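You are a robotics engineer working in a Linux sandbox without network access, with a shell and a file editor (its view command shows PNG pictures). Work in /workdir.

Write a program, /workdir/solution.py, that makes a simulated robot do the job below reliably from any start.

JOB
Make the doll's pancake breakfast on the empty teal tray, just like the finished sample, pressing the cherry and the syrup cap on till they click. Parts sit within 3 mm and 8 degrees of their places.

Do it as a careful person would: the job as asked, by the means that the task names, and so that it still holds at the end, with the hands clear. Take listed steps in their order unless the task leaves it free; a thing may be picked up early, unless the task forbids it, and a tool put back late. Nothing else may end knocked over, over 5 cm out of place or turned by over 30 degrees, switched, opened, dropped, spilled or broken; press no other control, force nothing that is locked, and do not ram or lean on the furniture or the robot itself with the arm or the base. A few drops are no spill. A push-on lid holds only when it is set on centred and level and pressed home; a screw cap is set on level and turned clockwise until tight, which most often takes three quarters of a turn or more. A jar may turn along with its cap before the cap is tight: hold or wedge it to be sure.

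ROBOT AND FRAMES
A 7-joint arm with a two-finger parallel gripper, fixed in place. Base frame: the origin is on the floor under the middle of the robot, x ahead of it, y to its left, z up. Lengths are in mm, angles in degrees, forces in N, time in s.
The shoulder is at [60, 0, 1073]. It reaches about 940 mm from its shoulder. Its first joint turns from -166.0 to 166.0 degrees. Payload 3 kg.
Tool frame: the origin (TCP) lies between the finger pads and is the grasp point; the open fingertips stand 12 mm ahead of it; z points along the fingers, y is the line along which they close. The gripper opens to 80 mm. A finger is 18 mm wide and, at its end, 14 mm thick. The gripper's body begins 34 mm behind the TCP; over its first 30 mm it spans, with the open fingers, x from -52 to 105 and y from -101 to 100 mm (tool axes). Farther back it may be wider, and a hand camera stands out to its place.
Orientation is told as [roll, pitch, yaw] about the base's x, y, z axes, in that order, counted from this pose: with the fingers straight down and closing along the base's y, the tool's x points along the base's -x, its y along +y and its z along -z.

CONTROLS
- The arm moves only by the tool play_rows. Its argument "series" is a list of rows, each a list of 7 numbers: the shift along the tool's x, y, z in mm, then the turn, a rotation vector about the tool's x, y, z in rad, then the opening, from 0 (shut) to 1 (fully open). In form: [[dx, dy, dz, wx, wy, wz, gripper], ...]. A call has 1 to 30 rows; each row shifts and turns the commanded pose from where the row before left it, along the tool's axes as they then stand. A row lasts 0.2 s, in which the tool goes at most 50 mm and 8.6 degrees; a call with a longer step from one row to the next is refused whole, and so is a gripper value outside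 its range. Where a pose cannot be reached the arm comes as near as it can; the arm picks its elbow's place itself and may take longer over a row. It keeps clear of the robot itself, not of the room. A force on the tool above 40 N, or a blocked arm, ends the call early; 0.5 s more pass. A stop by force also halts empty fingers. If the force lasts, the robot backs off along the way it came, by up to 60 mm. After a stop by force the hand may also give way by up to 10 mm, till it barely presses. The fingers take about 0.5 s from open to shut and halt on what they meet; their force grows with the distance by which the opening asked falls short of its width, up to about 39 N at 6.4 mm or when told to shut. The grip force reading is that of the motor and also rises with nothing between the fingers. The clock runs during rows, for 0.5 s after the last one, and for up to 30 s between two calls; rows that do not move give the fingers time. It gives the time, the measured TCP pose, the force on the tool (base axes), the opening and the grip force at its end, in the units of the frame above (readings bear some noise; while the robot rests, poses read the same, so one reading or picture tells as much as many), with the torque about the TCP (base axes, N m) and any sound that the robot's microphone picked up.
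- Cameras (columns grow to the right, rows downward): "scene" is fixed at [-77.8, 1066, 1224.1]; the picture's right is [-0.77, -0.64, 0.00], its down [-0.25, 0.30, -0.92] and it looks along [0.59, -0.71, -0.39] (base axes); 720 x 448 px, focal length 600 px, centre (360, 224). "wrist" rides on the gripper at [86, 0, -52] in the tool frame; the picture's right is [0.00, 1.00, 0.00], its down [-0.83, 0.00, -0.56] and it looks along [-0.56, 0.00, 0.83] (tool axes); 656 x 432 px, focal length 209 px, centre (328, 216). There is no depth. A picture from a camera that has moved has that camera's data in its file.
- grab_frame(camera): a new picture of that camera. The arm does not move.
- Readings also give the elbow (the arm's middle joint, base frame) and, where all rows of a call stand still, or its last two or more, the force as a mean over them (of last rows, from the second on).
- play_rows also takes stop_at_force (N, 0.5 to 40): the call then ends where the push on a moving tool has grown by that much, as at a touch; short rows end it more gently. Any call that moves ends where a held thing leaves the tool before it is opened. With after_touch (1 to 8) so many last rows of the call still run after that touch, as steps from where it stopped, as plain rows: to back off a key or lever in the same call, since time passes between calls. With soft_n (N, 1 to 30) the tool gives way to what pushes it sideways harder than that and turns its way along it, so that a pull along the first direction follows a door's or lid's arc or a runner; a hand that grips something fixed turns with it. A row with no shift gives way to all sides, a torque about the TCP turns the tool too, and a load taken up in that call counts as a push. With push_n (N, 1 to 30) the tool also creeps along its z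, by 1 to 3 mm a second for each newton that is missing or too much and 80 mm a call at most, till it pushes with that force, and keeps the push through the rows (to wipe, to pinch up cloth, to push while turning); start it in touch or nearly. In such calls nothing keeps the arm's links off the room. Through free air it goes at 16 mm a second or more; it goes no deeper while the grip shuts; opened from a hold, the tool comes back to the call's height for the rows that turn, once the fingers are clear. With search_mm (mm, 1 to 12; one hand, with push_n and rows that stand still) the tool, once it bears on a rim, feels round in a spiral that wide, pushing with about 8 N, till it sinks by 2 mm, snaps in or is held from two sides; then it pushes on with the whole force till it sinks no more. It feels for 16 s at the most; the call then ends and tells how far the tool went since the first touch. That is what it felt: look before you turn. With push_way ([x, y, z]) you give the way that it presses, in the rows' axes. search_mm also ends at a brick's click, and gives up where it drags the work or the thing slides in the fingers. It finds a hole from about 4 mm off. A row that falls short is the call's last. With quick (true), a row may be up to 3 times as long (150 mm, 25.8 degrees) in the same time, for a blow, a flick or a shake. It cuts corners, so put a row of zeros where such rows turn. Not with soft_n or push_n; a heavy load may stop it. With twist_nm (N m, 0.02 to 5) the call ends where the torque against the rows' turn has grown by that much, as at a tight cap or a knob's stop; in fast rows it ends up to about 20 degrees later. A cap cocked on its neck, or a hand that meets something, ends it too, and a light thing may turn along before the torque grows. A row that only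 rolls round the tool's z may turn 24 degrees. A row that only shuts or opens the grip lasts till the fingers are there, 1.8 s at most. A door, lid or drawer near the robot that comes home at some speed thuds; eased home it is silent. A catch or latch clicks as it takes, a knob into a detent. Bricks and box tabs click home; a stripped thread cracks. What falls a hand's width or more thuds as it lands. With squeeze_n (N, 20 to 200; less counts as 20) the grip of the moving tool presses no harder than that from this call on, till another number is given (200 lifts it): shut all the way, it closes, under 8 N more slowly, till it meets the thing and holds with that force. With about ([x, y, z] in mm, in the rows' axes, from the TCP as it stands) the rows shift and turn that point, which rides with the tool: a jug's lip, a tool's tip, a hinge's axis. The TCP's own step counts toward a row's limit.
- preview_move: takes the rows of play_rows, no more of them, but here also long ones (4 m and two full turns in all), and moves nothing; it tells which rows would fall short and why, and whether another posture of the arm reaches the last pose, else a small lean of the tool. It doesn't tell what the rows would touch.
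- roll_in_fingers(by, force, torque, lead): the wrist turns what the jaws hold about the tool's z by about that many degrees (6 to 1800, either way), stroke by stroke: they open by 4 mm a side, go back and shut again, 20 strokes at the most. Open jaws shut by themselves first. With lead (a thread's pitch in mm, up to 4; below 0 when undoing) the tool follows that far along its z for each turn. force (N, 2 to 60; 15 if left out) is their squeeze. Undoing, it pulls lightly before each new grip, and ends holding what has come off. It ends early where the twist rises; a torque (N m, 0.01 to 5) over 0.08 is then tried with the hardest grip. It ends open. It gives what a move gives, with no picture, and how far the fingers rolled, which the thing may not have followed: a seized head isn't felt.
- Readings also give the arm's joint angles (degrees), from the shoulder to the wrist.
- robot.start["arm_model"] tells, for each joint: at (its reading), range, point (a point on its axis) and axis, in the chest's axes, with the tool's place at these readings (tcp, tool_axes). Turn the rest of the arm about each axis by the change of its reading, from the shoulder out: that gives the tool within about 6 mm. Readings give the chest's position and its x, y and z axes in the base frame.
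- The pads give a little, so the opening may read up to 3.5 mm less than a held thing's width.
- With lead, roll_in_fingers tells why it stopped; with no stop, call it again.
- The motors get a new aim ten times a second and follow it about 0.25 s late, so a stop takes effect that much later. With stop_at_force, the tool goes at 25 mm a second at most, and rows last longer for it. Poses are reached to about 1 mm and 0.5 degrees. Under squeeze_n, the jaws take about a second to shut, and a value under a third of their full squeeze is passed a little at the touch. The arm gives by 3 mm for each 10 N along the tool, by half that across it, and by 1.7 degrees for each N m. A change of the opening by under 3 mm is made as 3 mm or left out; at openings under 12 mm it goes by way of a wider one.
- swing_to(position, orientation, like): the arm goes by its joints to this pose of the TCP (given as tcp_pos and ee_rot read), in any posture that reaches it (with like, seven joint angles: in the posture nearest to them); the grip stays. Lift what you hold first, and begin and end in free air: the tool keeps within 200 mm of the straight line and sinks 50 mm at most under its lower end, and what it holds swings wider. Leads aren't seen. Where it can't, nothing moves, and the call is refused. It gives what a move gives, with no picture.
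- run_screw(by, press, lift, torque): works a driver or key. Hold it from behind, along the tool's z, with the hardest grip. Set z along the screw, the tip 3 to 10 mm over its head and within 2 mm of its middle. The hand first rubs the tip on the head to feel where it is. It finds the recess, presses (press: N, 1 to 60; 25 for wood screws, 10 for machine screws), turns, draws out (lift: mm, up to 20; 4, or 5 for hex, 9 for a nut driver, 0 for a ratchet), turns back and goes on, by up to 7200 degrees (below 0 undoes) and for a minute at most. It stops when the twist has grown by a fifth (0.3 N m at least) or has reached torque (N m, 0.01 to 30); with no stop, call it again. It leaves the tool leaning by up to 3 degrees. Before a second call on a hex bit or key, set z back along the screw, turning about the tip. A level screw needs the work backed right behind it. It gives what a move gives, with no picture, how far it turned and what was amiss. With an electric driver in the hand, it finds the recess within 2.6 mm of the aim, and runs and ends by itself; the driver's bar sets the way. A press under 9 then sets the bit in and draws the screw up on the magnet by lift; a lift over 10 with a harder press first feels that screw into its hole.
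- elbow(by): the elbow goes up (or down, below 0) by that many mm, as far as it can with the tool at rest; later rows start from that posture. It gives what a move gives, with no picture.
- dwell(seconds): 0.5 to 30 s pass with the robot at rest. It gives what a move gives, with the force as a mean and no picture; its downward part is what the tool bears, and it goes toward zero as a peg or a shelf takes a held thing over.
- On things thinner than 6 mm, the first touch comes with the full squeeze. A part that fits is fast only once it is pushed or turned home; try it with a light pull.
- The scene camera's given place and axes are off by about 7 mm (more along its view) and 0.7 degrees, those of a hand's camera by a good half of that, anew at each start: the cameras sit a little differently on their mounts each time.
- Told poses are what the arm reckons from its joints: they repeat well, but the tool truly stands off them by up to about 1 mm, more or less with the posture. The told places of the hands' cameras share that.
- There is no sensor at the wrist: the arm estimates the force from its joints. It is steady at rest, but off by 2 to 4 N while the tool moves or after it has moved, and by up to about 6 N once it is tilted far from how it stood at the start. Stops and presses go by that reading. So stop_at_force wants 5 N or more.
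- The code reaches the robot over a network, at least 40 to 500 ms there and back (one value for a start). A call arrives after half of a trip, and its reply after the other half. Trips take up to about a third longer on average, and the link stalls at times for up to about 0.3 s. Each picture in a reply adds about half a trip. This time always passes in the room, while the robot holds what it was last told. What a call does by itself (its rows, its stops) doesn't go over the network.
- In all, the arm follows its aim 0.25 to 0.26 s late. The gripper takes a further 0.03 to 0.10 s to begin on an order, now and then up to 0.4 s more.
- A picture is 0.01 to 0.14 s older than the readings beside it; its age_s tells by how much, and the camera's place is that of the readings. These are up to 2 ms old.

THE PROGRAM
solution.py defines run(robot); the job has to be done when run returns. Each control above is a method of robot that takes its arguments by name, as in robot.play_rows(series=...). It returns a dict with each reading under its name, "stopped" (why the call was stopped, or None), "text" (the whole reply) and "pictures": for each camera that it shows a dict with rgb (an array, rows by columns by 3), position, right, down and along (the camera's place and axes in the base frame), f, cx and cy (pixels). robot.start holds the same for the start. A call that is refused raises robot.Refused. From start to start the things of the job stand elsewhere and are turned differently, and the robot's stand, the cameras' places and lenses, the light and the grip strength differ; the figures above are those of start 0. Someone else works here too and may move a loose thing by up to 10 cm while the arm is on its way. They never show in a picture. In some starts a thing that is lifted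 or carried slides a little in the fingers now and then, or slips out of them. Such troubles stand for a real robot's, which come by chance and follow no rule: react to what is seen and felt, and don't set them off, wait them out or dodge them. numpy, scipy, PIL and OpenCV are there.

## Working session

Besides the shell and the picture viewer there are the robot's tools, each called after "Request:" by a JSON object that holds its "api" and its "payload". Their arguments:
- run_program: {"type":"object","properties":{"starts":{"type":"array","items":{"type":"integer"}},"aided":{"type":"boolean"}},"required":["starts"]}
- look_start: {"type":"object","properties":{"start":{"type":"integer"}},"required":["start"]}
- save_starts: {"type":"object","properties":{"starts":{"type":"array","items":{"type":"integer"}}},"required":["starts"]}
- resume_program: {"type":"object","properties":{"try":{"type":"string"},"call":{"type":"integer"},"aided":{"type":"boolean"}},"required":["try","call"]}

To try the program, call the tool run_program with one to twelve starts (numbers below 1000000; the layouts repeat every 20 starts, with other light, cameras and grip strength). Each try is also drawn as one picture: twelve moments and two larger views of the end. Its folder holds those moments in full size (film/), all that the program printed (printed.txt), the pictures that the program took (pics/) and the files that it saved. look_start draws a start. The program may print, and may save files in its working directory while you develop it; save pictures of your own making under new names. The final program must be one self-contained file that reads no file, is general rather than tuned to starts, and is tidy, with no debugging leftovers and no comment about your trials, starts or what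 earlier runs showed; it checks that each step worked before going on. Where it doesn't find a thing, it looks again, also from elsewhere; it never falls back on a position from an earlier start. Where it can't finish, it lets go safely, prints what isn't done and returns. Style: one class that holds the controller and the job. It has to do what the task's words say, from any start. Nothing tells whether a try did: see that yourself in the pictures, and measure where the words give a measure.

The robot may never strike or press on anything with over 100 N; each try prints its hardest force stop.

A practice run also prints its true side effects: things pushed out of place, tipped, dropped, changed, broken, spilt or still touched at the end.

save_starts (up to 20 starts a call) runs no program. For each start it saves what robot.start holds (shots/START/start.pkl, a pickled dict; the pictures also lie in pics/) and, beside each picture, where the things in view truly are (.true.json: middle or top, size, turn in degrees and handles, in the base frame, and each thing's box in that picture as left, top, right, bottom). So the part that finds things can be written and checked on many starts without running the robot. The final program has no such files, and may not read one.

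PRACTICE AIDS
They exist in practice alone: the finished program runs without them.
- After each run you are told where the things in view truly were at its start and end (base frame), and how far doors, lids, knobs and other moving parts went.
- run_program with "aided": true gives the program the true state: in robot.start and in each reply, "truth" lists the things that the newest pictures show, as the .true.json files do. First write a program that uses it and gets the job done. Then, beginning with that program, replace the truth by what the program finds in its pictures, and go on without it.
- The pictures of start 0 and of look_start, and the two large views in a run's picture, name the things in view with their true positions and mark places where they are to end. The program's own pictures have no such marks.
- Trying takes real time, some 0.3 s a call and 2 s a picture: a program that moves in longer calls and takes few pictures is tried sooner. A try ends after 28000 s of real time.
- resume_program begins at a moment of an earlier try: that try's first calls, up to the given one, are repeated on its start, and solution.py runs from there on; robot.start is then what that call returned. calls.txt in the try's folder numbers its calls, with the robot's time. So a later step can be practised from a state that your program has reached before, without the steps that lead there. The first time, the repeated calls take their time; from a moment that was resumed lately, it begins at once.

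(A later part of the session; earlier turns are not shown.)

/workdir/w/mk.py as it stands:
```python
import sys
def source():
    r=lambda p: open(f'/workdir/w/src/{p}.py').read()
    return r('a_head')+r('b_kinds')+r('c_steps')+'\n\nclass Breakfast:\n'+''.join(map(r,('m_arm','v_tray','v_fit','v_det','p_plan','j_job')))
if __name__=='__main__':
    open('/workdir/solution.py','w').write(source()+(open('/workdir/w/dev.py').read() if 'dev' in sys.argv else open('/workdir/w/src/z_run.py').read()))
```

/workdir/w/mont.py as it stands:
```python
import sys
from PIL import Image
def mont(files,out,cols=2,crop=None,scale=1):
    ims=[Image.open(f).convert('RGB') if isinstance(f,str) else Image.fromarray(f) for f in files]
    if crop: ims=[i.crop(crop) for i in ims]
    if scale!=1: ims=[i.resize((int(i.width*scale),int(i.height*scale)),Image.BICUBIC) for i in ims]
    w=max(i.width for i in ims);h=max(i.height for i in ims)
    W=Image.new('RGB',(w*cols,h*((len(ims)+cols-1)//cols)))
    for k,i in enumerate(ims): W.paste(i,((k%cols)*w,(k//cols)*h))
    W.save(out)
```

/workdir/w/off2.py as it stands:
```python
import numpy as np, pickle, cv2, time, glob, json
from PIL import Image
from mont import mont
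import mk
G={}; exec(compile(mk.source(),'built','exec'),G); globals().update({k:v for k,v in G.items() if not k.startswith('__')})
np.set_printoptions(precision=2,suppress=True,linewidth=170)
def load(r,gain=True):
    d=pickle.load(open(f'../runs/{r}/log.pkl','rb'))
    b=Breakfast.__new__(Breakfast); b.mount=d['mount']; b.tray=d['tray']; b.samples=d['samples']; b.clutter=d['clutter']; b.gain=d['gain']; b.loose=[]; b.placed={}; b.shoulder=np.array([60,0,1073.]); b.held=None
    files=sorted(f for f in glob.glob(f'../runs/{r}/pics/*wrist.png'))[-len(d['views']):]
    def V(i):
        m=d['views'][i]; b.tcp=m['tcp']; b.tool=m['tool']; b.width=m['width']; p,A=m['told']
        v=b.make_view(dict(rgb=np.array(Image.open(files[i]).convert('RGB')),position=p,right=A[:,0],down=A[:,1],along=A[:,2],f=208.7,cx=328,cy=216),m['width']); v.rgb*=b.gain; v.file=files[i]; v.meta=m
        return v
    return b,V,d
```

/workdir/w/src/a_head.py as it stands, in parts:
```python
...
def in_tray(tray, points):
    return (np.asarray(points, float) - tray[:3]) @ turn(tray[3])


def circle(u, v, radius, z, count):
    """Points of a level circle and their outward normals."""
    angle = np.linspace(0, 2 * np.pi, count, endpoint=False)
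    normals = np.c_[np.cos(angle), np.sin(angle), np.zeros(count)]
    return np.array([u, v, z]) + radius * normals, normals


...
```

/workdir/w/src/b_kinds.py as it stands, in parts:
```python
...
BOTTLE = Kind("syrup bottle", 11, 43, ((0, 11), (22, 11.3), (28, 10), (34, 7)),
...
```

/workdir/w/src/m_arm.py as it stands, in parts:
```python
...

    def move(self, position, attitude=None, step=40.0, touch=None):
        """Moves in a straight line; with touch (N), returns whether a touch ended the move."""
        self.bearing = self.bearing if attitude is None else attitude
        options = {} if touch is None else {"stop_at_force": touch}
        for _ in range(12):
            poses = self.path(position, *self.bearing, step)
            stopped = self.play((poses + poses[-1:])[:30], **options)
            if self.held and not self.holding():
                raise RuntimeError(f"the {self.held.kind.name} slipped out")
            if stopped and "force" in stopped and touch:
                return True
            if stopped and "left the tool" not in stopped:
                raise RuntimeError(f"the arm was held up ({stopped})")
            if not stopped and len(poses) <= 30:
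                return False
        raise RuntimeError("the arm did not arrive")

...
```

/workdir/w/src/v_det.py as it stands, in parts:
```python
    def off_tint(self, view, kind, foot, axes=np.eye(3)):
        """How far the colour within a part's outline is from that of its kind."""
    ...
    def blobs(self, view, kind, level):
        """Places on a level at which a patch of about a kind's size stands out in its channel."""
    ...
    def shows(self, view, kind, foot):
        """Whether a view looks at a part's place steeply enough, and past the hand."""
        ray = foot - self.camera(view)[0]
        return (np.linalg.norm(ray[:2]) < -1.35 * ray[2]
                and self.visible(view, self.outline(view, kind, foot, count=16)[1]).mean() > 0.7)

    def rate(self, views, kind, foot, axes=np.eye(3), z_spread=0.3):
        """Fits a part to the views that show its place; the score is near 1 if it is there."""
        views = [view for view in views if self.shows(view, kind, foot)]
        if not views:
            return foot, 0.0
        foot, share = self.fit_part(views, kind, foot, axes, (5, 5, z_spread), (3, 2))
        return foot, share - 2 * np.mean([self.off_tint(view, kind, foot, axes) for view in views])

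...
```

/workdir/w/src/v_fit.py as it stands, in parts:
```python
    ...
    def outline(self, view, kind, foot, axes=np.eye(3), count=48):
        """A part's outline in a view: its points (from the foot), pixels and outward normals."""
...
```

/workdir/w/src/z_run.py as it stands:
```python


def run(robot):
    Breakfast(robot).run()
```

```bash
cd /workdir/runs/010_start1; sed 's/plan={cost=[-0-9.]* /{/; s/attitude=/att=/; s/step=//' trace.txt | cut -c1-520
```

```text
[16 p8 t32] tray pose=[417.4,545.1,760.6,315.0] mount=[1.2,2.8,-0.2,0.1,-0.1,0.3] gain=[1.2999999523162842,1.600000023841858,1.600000023841858]
[37 p18 t74] survey cpu=23.77 n=15 samples=([-340.4,-35.2,-0.4]) clutter=321 loose=((large pa,1.00,[-167,-6]),(large pa,1.00,[286,31]),(medium p,1.00,[397,-35]),(small pa,1.00,[88,-119]),(small pa,1.00,[204,15]),(syrup ca,0.99,[281,-153]),(cream,0.98,[-88,-118]),(medium p,0.97,[-168,-143]),(egg,0.93,[41,-95]),(tumbler,0.92,[-9,-135]),(egg cup,0.87,[355,-107]),(cherry,0.81,[-275,-152]),(strawber,0.78,[144,-67]),(strawber,0.72,[160,-11]),(strawber,0.72,[140,-143]))
[37 p18 t74] grasp kind=strawberry at=[471.6,396.2,760.5] score=0.78 room=17.30 att=(88.91,0)
[47 p21 t119] picked foot=[-0.2,0.0,17.6] seen=([5.1,-0.4,12.6],0.77) w=16.60 f=22.40
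[51 p22 t128] hover strawberry {room=6.63 lift=0.00 att=(231.48,0)} tray=[-0.5,-0.1,-0.2,0.1] marks=126 seen=([6.1,0.2,12.5],0.74)
[53 p22 t134] down short=-0.49 clicked=False
[57 p23 t139] check off=[-0.5,-1.2,0.1] score=0.67 marks=158
[57 p23 t139] grasp kind=strawberry at=[521.9,423.7,761.0] score=0.76 room=11.73 att=(122.53,0)
[68 p26 t159] picked foot=[0.1,0.0,17.4] seen=([4.4,-0.7,12.4],0.81) w=16.90 f=21.10
[71 p27 t169] hover strawberry {room=2.38 lift=1.00 att=(-41.89,0)} tray=[-0.1,0.1,0.1,-0.3] marks=100 seen=([6.8,0.2,11.6],0.94)
[73 p27 t174] down short=1.38 clicked=False
[77 p28 t179] check off=[0.7,-0.1,0.2] score=0.71 marks=133
[77 p28 t179] grasp kind=strawberry at=[415.3,345.1,760.6] score=0.82 room=25.93 att=(89.17,0)
[88 p31 t200] picked foot=[-0.1,-0.0,17.0] seen=([4.5,-0.2,12.3],0.66) w=16.60 f=21.60
[92 p32 t209] hover strawberry {room=2.98 lift=2.00 att=(-45.31,0)} tray=[0.3,-0.3,-0.0,-0.0] marks=91 seen=([4.1,0.2,13.1],0.91)
[94 p32 t215] down short=2.68 clicked=False
[98 p33 t220] check off=[-0.5,-0.0,0.1] score=0.48 marks=105
[98 p33 t220] grasp kind=egg cup at=[592.2,218.0,760.9] score=0.87 room=30.11 att=(67.28,0)
[109 p36 t242] picked foot=[0.2,-0.0,20.4] seen=([-1.3,-0.6,21.0],0.97) w=22.10 f=22.10
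[112 p37 t250] hover egg cup {room=6.51 lift=0.00 att=(-22.63,0)} tray=[-0.2,0.1,-0.3,-0.2] marks=81 seen=([-1.3,-0.1,21.2],0.94)
[114 p37 t256] down short=0.62 clicked=False
[118 p38 t261] check off=[0.8,0.4,-0.2] score=0.40 marks=112
[118 p38 t261] grasp kind=egg at=[379.0,449.2,760.6] score=0.75 room=8.07 att=(49.63,0)
[129 p41 t281] picked foot=[0.5,-0.0,20.0] seen=([0.8,-0.3,19.2],0.77) w=13.80 f=24.50
[132 p42 t288] hover egg {room=2.97 lift=4.00 att=(-42.63,0)} tray=[-0.2,-0.0,-0.6,0.0] marks=91 seen=([-0.7,0.2,20.5],0.77)
[134 p42 t293] down short=4.58 clicked=False
[138 p43 t298] check off=[0.3,0.7,-0.2] score=0.75 marks=122
[138 p43 t298] grasp kind=tumbler at=[315.9,456.4,762.5] score=0.92 room=9.07 att=(150.73,40)
[166 p55 t353] survey cpu=23.30 n=11 samples=([-340.4,-35.2,-0.4]) clutter=646 loose=((large pa,1.00,[-167,-6]),(large pa,1.00,[286,31]),(medium p,1.00,[397,-35]),(small pa,1.00,[88,-119]),(small pa,1.00,[204,15]),(medium p,0.99,[-168,-143]),(cream,0.99,[-88,-119]),(syrup ca,0.95,[281,-153]),(tumbler,0.93,[-9,-135]),(cherry,0.88,[-275,-152]),(syrup bo,0.54,[388,37]))
[166 p55 t353] grasp kind=tumbler at=[315.7,456.3,762.5] score=0.93 room=9.10 att=(155.74,40)
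[192 p67 t425] survey cpu=23.03 n=11 samples=([-340.4,-35.2,-0.4]) clutter=967 loose=((large pa,1.00,[-167,-6]),(large pa,1.00,[286,31]),(medium p,1.00,[397,-35]),(small pa,1.00,[88,-119]),(small pa,1.00,[204,15]),(syrup ca,0.99,[281,-153]),(cream,0.98,[-87,-119]),(medium p,0.95,[-168,-143]),(tumbler,0.90,[-9,-135]),(cherry,0.88,[-275,-152]),(syrup bo,0.56,[388,37]))
[192 p67 t425] grasp kind=tumbler at=[315.9,456.3,762.4] score=0.90 room=9.01 att=(150.72,40)
[218 p79 t497] survey cpu=23.05 n=11 samples=([-340.4,-35.2,-0.4]) clutter=1288 loose=((large pa,1.00,[-167,-6]),(large pa,1.00,[286,31]),(medium p,1.00,[397,-35]),(small pa,1.00,[88,-119]),(cream,1.00,[-88,-119]),(medium p,0.99,[-168,-143]),(small pa,0.99,[204,15]),(syrup ca,0.98,[281,-153]),(tumbler,0.89,[-9,-135]),(cherry,0.81,[-275,-152]),(syrup bo,0.53,[388,37]))
[218 p79 t497] grasp kind=tumbler at=[315.7,456.2,762.4] score=0.89 room=9.01 att=(155.74,40)
[244 p91 t568] survey cpu=21.92 n=11 samples=([-340.4,-35.2,-0.4]) clutter=1611 loose=((large pa,1.00,[-167,-6]),(large pa,1.00,[286,31]),(medium p,1.00,[-168,-143]),(medium p,1.00,[397,-35]),(small pa,1.00,[88,-119]),(small pa,1.00,[204,15]),(cream,1.00,[-88,-119]),(syrup ca,0.98,[282,-153]),(tumbler,0.93,[-9,-135]),(cherry,0.88,[-275,-152]),(syrup bo,0.56,[388,36]))
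[244 p91 t568] grasp kind=tumbler at=[315.9,456.2,762.4] score=0.93 room=8.92 att=(150.72,40)
[270 p103 t638] survey cpu=25.14 n=11 samples=([-340.4,-35.2,-0.4]) clutter=1932 loose=((large pa,1.00,[-167,-6]),(large pa,1.00,[286,31]),(medium p,1.00,[397,-35]),(small pa,1.00,[88,-119]),(small pa,1.00,[204,15]),(syrup ca,1.00,[282,-153]),(cream,0.98,[-88,-119]),(medium p,0.97,[-168,-143]),(tumbler,0.92,[-9,-135]),(cherry,0.90,[-275,-152]),(syrup bo,0.46,[388,37]))
[270 p103 t638] grasp kind=tumbler at=[315.9,456.2,762.3] score=0.92 room=8.98 att=(150.72,40)
[275 p105 t672] trouble text=the tumbler could not be made out from near
[278 p106 t677] grasp kind=syrup bottle at=[718.1,296.4,760.7] score=0.46 room=8.28 att=(9.25,10)
[288 p109 t699] picked foot=[-3.6,-0.0,22.1] seen=([-3.6,-0.1,22.0],0.30) w=20.80 f=22.00
[292 p110 t709] hover syrup bottle {room=7.27 lift=0.00 att=(29.77,10)} tray=[-0.1,0.2,-0.3,-0.1] marks=155 seen=([-4.8,0.3,22.8],0.60)
[294 p110 t714] down short=0.90 clicked=False
[298 p111 t719] check off=[-0.1,0.9,0.1] score=0.44 marks=207
[298 p111 t719] grasp kind=syrup cap at=[508.1,237.8,761.1] score=1.00 room=50.00 att=(72.96,0)
[310 p114 t742] picked foot=[0.6,0.0,14.6] seen=([3.5,-0.6,10.9],0.73) w=12.50 f=24.50
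[313 p115 t750] hover syrup cap {room=3.04 lift=0 att=(14.77,0)} tray=[0.1,-0.1,-0.1,-0.1] marks=167 seen=([-0.1,0.4,14.0],0.70)
[315 p115 t756] down short=2.95 clicked=False
[316 p115 t759] press short=1.65 clicked=True
[320 p116 t764] check off=[1.0,1.6,0.2] score=0.48 marks=209
[320 p116 t764] grasp kind=large pancake at=[641.5,364.8,760.4] score=1.00 room=10.88 att=(87.11,0)
[331 p119 t785] picked foot=[0.5,0.0,12.1] seen=([1.7,-0.3,9.7],1.00) w=43.20 f=4.90
[334 p120 t793] hover large pancake {room=2.10 lift=22.00 att=(136.40,0)} tray=[-0.1,0.1,-0.5,0.1] marks=141 seen=([3.3,-0.6,8.6],0.85)
[336 p120 t800] down short=54.17 clicked=False
[339 p121 t803] check off=[-0.5,0.2,0.2] score=0.48 marks=147
[339 p121 t803] grasp kind=large pancake at=[295.4,659.2,761.1] score=1.00 room=19.55 att=(115.36,0)
[351 p124 t825] picked foot=[0.3,0.0,12.0] seen=([1.3,-0.5,10.3],0.93) w=42.60 f=6.00
[354 p125 t831] hover large pancake {room=3.00 lift=15.00 att=(136.40,0)} tray=[0.0,-0.4,-0.5,0.1] marks=138 seen=([2.3,0.0,8.9],0.83)
[357 p125 t842] down short=14.68 clicked=False
[361 p126 t847] check off=[-0.6,0.3,0.1] score=0.71 marks=148
[361 p126 t847] grasp kind=medium pancake at=[672.8,239.0,760.2] score=1.00 room=26.61 att=(66.31,0)
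[372 p129 t867] picked foot=[-0.2,-0.0,12.1] seen=([-0.6,-0.6,11.7],1.00) w=37.40 f=5.00
[375 p130 t875] hover medium pancake {room=2.10 lift=6.00 att=(136.40,0)} tray=[-0.6,0.2,-0.5,0.0] marks=144 seen=([1.0,-0.4,9.9],0.76)
[378 p130 t886] down short=5.38 clicked=False
[382 p131 t892] check off=[-1.0,0.1,0.1] score=0.65 marks=142
[382 p131 t892] grasp kind=medium pancake at=[197.7,562.7,760.9] score=0.97 room=32.46 att=(121.26,0)
[393 p134 t911] picked foot=[0.1,0.0,12.1] seen=([1.5,-0.3,9.8],1.00) w=36.70 f=5.10
[396 p135 t918] hover medium pancake {room=3.60 lift=0.00 att=(146.40,0)} tray=[-0.1,-0.4,-0.5,-0.1] marks=147 seen=([3.0,0.0,8.2],0.76)
[399 p135 t929] down short=-0.45 clicked=False
[403 p136 t934] check off=[-0.7,0.1,0.1] score=0.92 marks=141
[403 p136 t934] grasp kind=small pancake at=[395.3,398.3,760.6] score=1.00 room=12.08 att=(94.92,0)
[415 p139 t954] picked foot=[0.0,-0.0,12.0] seen=([0.2,-0.4,9.9],1.00) w=29.60 f=5.60
[418 p140 t961] hover small pancake {room=3.00 lift=3.00 att=(136.40,0)} tray=[0.0,-0.2,-0.6,0.0] marks=131 seen=([3.2,-0.2,7.8],0.67)
[420 p140 t966] down short=29.75 clicked=False
[424 p141 t971] check off=[-0.4,-0.1,0.1] score=0.85 marks=140
[424 p141 t971] grasp kind=small pancake at=[572.0,410.7,760.4] score=0.75 room=29.76 att=(83.74,0)
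[434 p144 t989] picked foot=[0.7,0.0,12.1] seen=([0.8,-0.2,11.3],0.98) w=29.90 f=6.00
[437 p145 t995] hover small pancake {room=3.62 lift=0.00 att=(121.40,0)} tray=[0.2,-0.1,-0.4,-0.0] marks=136 seen=([3.6,-1.0,9.1],0.84)
[439 p145 t1000] down short=22.38 clicked=False
[443 p146 t1005] check off=[-0.5,0.2,-0.1] score=0.85 marks=140
[443 p146 t1005] grasp kind=cream at=[271.7,523.2,760.4] score=0.54 room=15.05 att=(87.98,0)
[453 p149 t1023] picked foot=[-0.1,0.0,12.0] seen=([0.2,-0.2,9.6],0.83) w=22.90 f=3.10
[456 p150 t1029] hover cream {room=2.00 lift=2.00 att=(136.40,0)} tray=[0.0,-0.2,-0.6,0.1] marks=121 seen=([3.0,-0.5,7.5],0.43)
[458 p150 t1036] down short=2.80 clicked=False
[462 p151 t1041] check off=[-0.7,0.2,0.1] score=0.79 marks=143
[462 p151 t1041] grasp kind=cherry at=[114.4,632.9,760.4] score=0.52 room=11.71 att=(130.09,0)
[473 p154 t1062] picked foot=[0.5,0.0,13.6] seen=([6.0,-0.0,8.3],0.47) w=15.60 f=26.10
[476 p155 t1069] hover cherry {room=1.60 lift=0 att=(136.40,0)} tray=[0.2,-0.1,-0.5,0.1] marks=122 seen=([1.4,-0.4,11.2],0.71)
[478 p155 t1075] down short=1.03 clicked=True
[482 p156 t1080] check off=[-1.2,-0.1,0.0] score=0.79 marks=144
```

View /workdir/runs/010_start1/film.png

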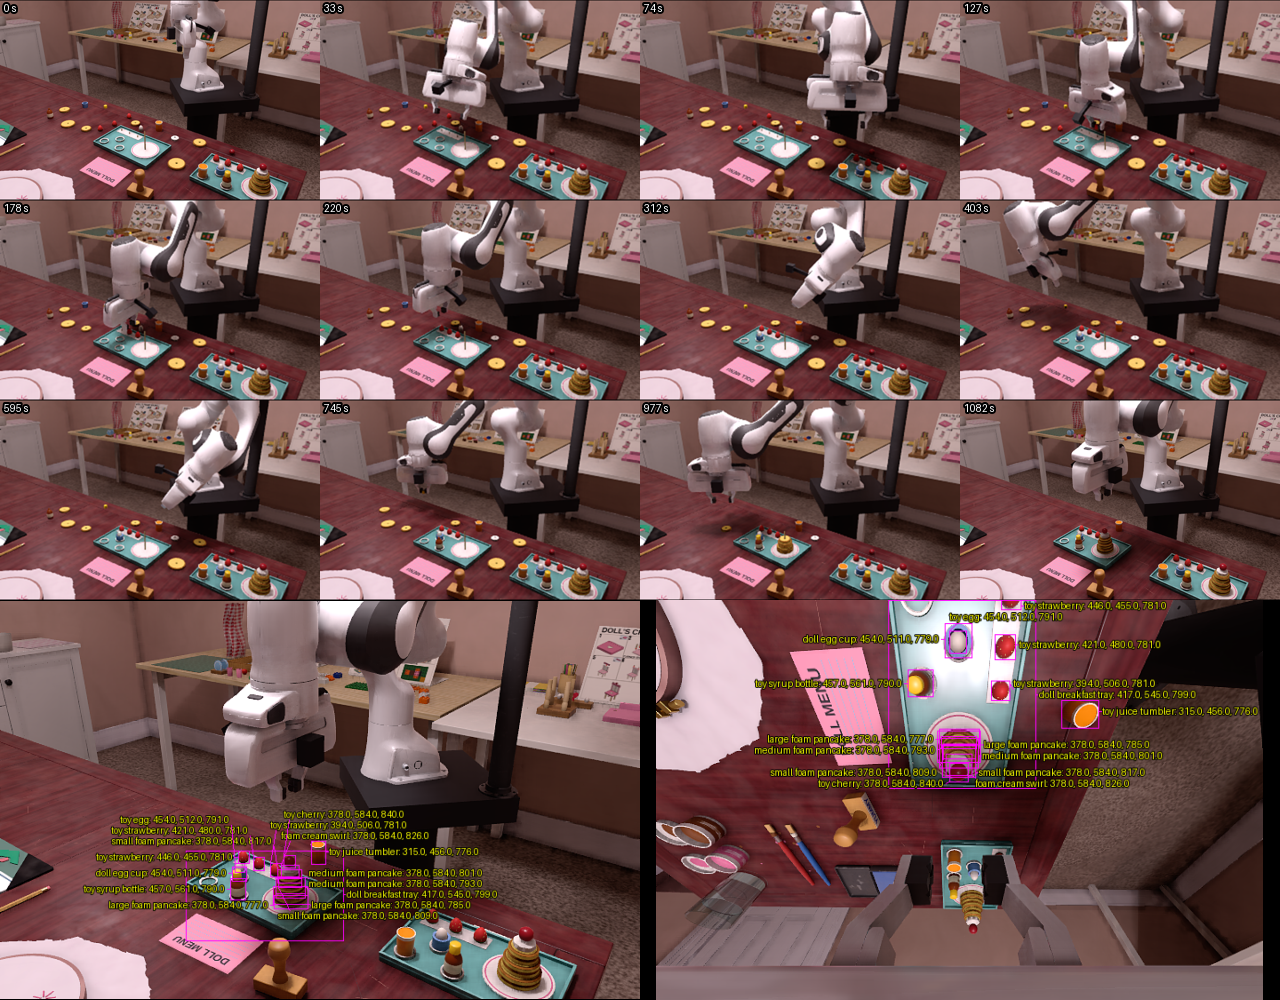

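```bash
cd /workdir/w; cat >> off2.py <<'E'
def crop(b,v,kind,foot,axes=np.eye(3),half=45,scale=3,dots=True,gamma=.7):
    P,px,n=b.outline(v,kind,foot,axes); c=px.mean(0).round().astype(int)
    im=cv2.getRectSubPix(v.rgb,(2*half+1,2*half+1),tuple(map(float,c))); im=np.uint8(255*np.clip(im/255,0,1)**gamma)
    im=cv2.resize(im,None,fx=scale,fy=scale,interpolation=cv2.INTER_CUBIC)
    if dots:
        for p in px[::2]: cv2.circle(im,tuple(((p-c+half+.5)*scale-.5).round().astype(int).tolist()),1,(0,255,0),-1)
    return im
E
python - <<'E'
from off2 import *
b,V,d=load('010_start1'); ims=[]
print(in_tray(b.tray,b.clutter[:321])[::12].round().astype(int).tolist())
for kind,c,idx in ((TUMBLER,[315.3,456,760.6],(9,10,43,44)),(BOTTLE,[716,296,760.6],(11,12,13,14,106,107))):
    c=np.array(c)
    for i in idx:
        v=V(i); print(i,b.shows(v,kind,c),b.rate([v],kind,c),b.off_tint(v,kind,c),min([99]+[np.linalg.norm(x-c) for x in b.blobs(v,kind,760.6)])); ims.append(crop(b,v,kind,c))
mont(ims,'a.png',5)
E
```

```text
[[-404, -30, 38], [-392, -54, 48], [-392, -18, 48], [-386, -30, 38], [-380, -42, 48], [-374, -42, 38], [-368, -42, 38], [-362, -42, 68], [-326, 12, 38], [-314, 6, 38], [-200, 126, 38], [-182, 108, 98], [-176, 114, 78], [-176, 132, 78], [-170, 126, 78], [-170, 138, 78], [-164, 126, 68], [-164, 144, 38], [-164, 156, 68], [-158, 144, 38], [-158, 156, 68], [-152, 138, 38], [-152, 162, 48], [-146, 132, 38], [-146, 168, 58], [-140, 180, 48], [-8, -126, 38]]
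9 True (array([316.2 , 455.45, 760.89]), np.float64(0.9583333333333334)) 0.0 0.6100851582889507
10 True (array([314.94, 456.31, 760.83]), np.float64(0.7083333333333334)) 0.0 2.327000968472506
43 True (array([315.3 , 456.11, 760.88]), np.float64(-0.4176707476377488)) 0.5522689625620842 4.297207590652553
44 True (array([315.24, 456.23, 761.13]), np.float64(0.625)) 0.0 5.789951088635127
11 True (array([716.42, 296.49, 760.63]), np.float64(0.6458333333333334)) 0.0 10.960304999963528
12 False (array([716. , 296. , 760.6]), 0.0) 0.1079517424106598 67.57912791286671
13 True (array([716.6 , 296.73, 760.43]), np.float64(0.1681452850500742)) 0.26458328664302827 3.2201362060990166
14 True (array([717.53, 296.06, 760.55]), np.float64(0.7291666666666666)) 0.0 5.67517162760995
106 True (array([717.49, 296.96, 760.64]), np.float64(0.875)) 0.0 1.7791559726011612
107 True (array([717.2 , 296.57, 760.69]), np.float64(0.5833333333333334)) 0.0 11.253659487122793
```

View /workdir/w/a.png

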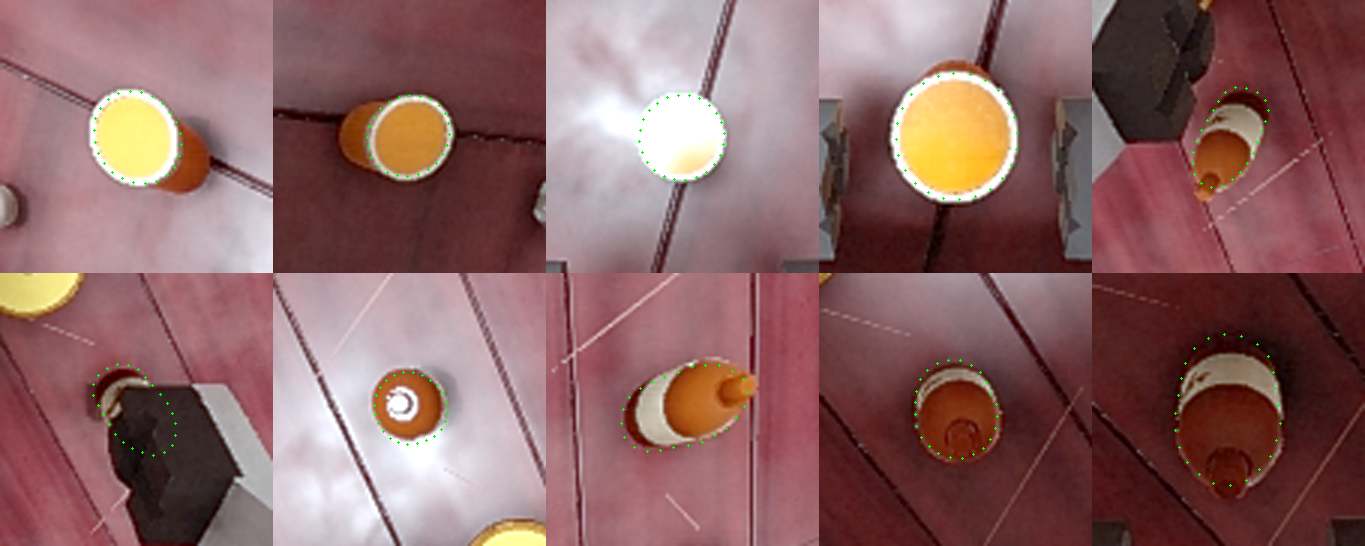

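```bash
cd /workdir/w; ls -la . src; cat mk.py; wc -l src/*; cat src/a_head* src/b_kinds* src/c_steps*
```

```text
.:
total 12004
drwxr-xr-x 3 agent agent    4096 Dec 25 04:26 .
drwxr-xr-x 7 agent agent    4096 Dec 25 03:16 ..
-rw-r--r-- 1 agent agent  698722 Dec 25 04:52 a.png
-rw-r--r-- 1 agent agent 2116477 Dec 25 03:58 b.png
-rw-r--r-- 1 agent agent    4873 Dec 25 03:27 ba.py
-rw-r--r-- 1 agent agent    1791 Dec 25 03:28 ba10.pkl
-rw-r--r-- 1 agent agent    1757 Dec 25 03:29 ba10b.pkl
-rw-r--r-- 1 agent agent    2668 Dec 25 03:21 base.py
-rw-r--r-- 1 agent agent    1274 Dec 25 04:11 cal7.pkl
-rw-r--r-- 1 agent agent    3453 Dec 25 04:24 dev.py
-rw-r--r-- 1 agent agent    2192 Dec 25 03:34 exp1.py
-rw-r--r-- 1 agent agent    2241 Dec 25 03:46 exp2.py
-rw-r--r-- 1 agent agent    1971 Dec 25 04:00 exp3.py
-rw-r--r-- 1 agent agent    1740 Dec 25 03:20 kin.py
-rw-r--r-- 1 agent agent 2871523 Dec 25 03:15 m0.png
-rw-r--r-- 1 agent agent 3088746 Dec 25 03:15 m1.png
-rw-r--r-- 1 agent agent 2902061 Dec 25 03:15 m2.png
-rw-r--r-- 1 agent agent  486852 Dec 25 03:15 m3.png
-rw-r--r-- 1 agent agent     399 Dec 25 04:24 mk.py
-rw-r--r-- 1 agent agent     528 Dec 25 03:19 mont.py
-rw-r--r-- 1 agent agent    1094 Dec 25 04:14 off.py
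-rw-r--r-- 1 agent agent    1493 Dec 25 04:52 off2.py
drwxr-xr-x 2 agent agent    4096 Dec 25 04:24 src
-rw-r--r-- 1 agent agent    1071 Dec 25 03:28 t1.py
-rw-r--r-- 1 agent agent    1480 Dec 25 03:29 t2.py
-rw-r--r-- 1 agent agent     299 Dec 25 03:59 t3.py
-rw-r--r-- 1 agent agent     647 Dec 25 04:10 t4.py
-rw-r--r-- 1 agent agent    1368 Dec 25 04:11 t5.py
-rw-r--r-- 1 agent agent    2631 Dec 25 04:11 t6.py
-rw-r--r-- 1 agent agent    2676 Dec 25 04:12 t7.py
-rw-r--r-- 1 agent agent    1277 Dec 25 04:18 t8.py
-rw-r--r-- 1 agent agent    1335 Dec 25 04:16 t9.py
-rw-r--r-- 1 agent agent     661 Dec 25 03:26 ut.py

src:
total 76
drwxr-xr-x 2 agent agent  4096 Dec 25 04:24 .
drwxr-xr-x 3 agent agent  4096 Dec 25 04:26 ..
-rw-r--r-- 1 agent agent  2578 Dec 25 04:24 a_head.py
-rw-r--r-- 1 agent agent  1842 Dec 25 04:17 b_kinds.py
-rw-r--r-- 1 agent agent  1520 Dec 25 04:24 c_steps.py
-rw-r--r-- 1 agent agent  8817 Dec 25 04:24 j_job.py
-rw-r--r-- 1 agent agent  6292 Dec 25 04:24 m_arm.py
-rw-r--r-- 1 agent agent  4511 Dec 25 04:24 p_plan.py
-rw-r--r-- 1 agent agent  4489 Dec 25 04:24 v_det.py
-rw-r--r-- 1 agent agent  2490 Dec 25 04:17 v_fit.py
-rw-r--r-- 1 agent agent 10775 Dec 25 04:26 v_tray.py
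-rw-r--r-- 1 agent agent    45 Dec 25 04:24 z_run.py
import sys
def source():
    r=lambda p: open(f'/workdir/w/src/{p}.py').read()
    return r('a_head')+r('b_kinds')+r('c_steps')+'\n\nclass Breakfast:\n'+''.join(map(r,('m_arm','v_tray','v_fit','v_det','p_plan','j_job')))
if __name__=='__main__':
    open('/workdir/solution.py','w').write(source()+(open('/workdir/w/dev.py').read() if 'dev' in sys.argv else open('/workdir/w/src/z_run.py').read()))
   67 src/a_head.py
   23 src/b_kinds.py
   27 src/c_steps.py
  174 src/j_job.py
  123 src/m_arm.py
   80 src/p_plan.py
   75 src/v_det.py
   39 src/v_fit.py
  185 src/v_tray.py
    4 src/z_run.py
  797 total
"""Makes the doll's pancake breakfast on the empty teal tray.

Lengths are in mm and angles in degrees. A tray pose is (x, y, table height, yaw); in
the tray's own axes u runs along it, away from the plate, and v to the left of u.
"""
from collections import namedtuple
from types import SimpleNamespace

import cv2
import numpy as np
from scipy.ndimage import gaussian_filter1d
from scipy.optimize import least_squares
from scipy.spatial.transform import Rotation

UP = np.array([0.0, 0.0, 1.0])
CAMERA = np.array([86.0, 0.0, -52.0])  # the wrist camera's place in tool axes


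def turn(yaw=0.0, pitch=0.0, roll=0.0):
    return Rotation.from_euler("xyz", [roll, pitch, yaw], degrees=True).as_matrix()


def tool_axes(yaw, pitch=0.0, roll=0.0):
    return turn(yaw, pitch, roll) @ np.diag([-1.0, 1.0, -1.0])


def on_tray(tray, points):
    return np.asarray(points, float) @ turn(tray[3]).T + tray[:3]


def in_tray(tray, points):
    return (np.asarray(points, float) - tray[:3]) @ turn(tray[3])


def circle(u, v, radius, z, count):
    """Points of a level circle and their outward normals."""
    angle = np.linspace(0, 2 * np.pi, count, endpoint=False)
    normals = np.c_[np.cos(angle), np.sin(angle), np.zeros(count)]
    return np.array([u, v, z]) + radius * normals, normals


def rectangle(u0, u1, v0, v1, z, spacing):
    """Points of a level rectangle and their outward normals."""
    us, vs = np.arange(u0 + spacing, u1 - 2, spacing), np.arange(v0 + spacing, v1 - 2, spacing)
    rows = [(u, v, z, 0, way, 0) for u in us for v, way in ((v0, -1), (v1, 1))]
    rows += [(u, v, z, way, 0, 0) for v in vs for u, way in ((u0, -1), (u1, 1))]
    return np.array(rows, float)[:, :3], np.array(rows, float)[:, 3:]


def softened(errors, scale):
    """Residuals whose squares grow only slowly beyond scale, so outliers weigh little."""
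    return np.sign(errors) * np.sqrt(np.log1p((errors / scale) ** 2))


# The tray's marks as they show in red minus green: lines (order 2) and edges (order 1).
Mark = namedtuple("Mark", "points normals order sign blur")
TRAY_SIZE = np.array([220.0, 130.0])
RIM_TOP, TRAY_FLOOR, SPINDLE_TOP = 15.0, 9.0, 79.0
SPINDLE = (-55.0, 0.0)
TRAY_MARKS = (
    Mark(*circle(*SPINDLE, 40.0, 13.1, 72), 2, -1, 1.0),
    Mark(*circle(16.0, 40.0, 13.45, 13.1, 24), 2, -1, 1.5),
    Mark(*circle(83.6, 39.85, 13.15, 13.1, 24), 2, -1, 1.5),
    Mark(*circle(50.0, 2.0, 13.45, 13.1, 24), 2, -1, 1.5),
    Mark(*rectangle(-2.4, 98.4, -56.3, -29.7, 10.9, 4.0), 1, -1, 0.75),
    Mark(*rectangle(-110.2, 110.2, -65.3, 65.3, RIM_TOP, 7.0), 1, 1, 0.75),
)

# A kind of part. profile: the (height, radius) pairs of the outline that shows in channel,
# a mix of red, green and blue. tint: the ranges of log(green / red) and log(green / blue).
# tip: how far above its foot the fingertips grip it.
Kind = namedtuple("Kind", "name radius height profile channel tint tip soft")
YELLOW, WHITE = ((-0.4, 0.2), (0.35, 1.6)), ((-0.3, 0.25), (-0.15, 0.25))
LARGE = Kind("large pancake", 26, 8, ((8, 23.2),), (-1, 1.4, 0), YELLOW, 0, True)
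MEDIUM = Kind("medium pancake", 22, 8, ((8, 19.2),), (-1, 1.4, 0), YELLOW, 0, True)
SMALL = Kind("small pancake", 18, 8, ((8, 15.2),), (-1, 1.4, 0), YELLOW, 0, True)
CREAM = Kind("cream", 13.5, 10, ((7, 13.3),), (-0.15, 0.5, 0), WHITE, 0, True)
CHERRY = Kind("cherry", 9, 16, ((0, 4.5), (3, 7.3), (7, 8.4), (11, 7.7), (14, 5.4), (16, 1)),
              (0.5, -1, 0), ((-2.6, -1.15), (-0.7, -0.08)), 2, False)
STRAWBERRY = Kind("strawberry", 9, 20.5,
                  ((2.4, 6.2), (4.5, 8.3), (7, 8.7), (11, 7.8), (15, 6.2), (18.5, 4), (20.5, 1)),
                  (0.5, -1, 0), ((-2.6, -1.1), (-0.05, 0.55)), 5.5, False)
CUP = Kind("egg cup", 12, 20, ((0.5, 10.8), (20, 12.3)), (0, -1, 1), ((0.05, 0.6), (-0.8, -0.2)), 8, False)
EGG = Kind("egg", 8, 22, ((0, 3), (3.5, 6.8), (6, 7.5), (9, 7.9), (13, 7.6), (17.5, 6.1), (20.3, 4), (22, 0.5)),
           (-0.15, 0.5, 0), WHITE, 7.5, False)
TUMBLER = Kind("tumbler", 12, 33, ((31, 12.2), (33.3, 12.3)), (-0.3, 1, 0), ((-0.9, -0.15), (0.4, 2.4)), 12, False)
BOTTLE = Kind("syrup bottle", 11, 43, ((0, 11), (22, 11.3), (28, 10), (34, 7)),
              (0, 1.3, -1.3), ((-1.5, -0.45), (0.25, 1.4)), 9, False)
CAP = Kind("syrup cap", 6.5, 12, ((0, 6.5), (11, 6.5), (12, 5.5)), (0, 0.5, -0.5), ((-0.45, 0.15), (0.7, 3.2)), 3, False)
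KINDS = (LARGE, MEDIUM, SMALL, CREAM, CHERRY, STRAWBERRY, CUP, EGG, TUMBLER, BOTTLE, CAP)

# A part's seat (u, v, height of its foot), the height at which it first meets that seat,
# and whether it has to click. Each chain is built in its order.
Step = namedtuple("Step", "kind seat entry click", defaults=(False,))
CHAINS = (
    *([Step(STRAWBERRY, (u, -43, 11), 19)] for u in (12, 48, 84)),
    [Step(CUP, (50, 2, TRAY_FLOOR), 14), Step(EGG, (50, 2, 20), 29)],
    [Step(TUMBLER, (83.8, 40, TRAY_FLOOR), 14)],
    [Step(BOTTLE, (16, 40, TRAY_FLOOR), 14), Step(CAP, (16, 40, 43), 52, True)],
    [*(Step(kind, (*SPINDLE, 13 + 8 * k), SPINDLE_TOP)
       for k, kind in enumerate((LARGE, LARGE, MEDIUM, MEDIUM, SMALL, SMALL, CREAM))),
     Step(CHERRY, (*SPINDLE, 71), SPINDLE_TOP, True)],
)
STEPS = [step for chain in CHAINS for step in chain]

TRAVEL = 120.0              # height of the TCP over the table at which the hand clears everything
TWISTS = range(-95, 186, 5)  # the yaws that the wrist allows, counted from the arm's heading
REACH = 700.0               # farthest distance of the wrist from the shoulder
TOUCH = 6.0                 # N, ends a careful approach
SQUEEZE = 25.0              # N, holds a rigid part
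SQUASH = 0.18               # share of its width by which foam is squashed to hold it

# Spots (u, v) from which to look over the table, round after round.
SEARCHES = (
    [(u, -135) for u in (-270, -100, 80, 250, 410)] + [(u, 25) for u in (410, 250, 80, -100, -270)],
    [(u, -190) for u in (-380, -190, 0, 170, 340, 500)] + [(u, 110) for u in (500, 340, 170, 0, -190, -380)],
)
```

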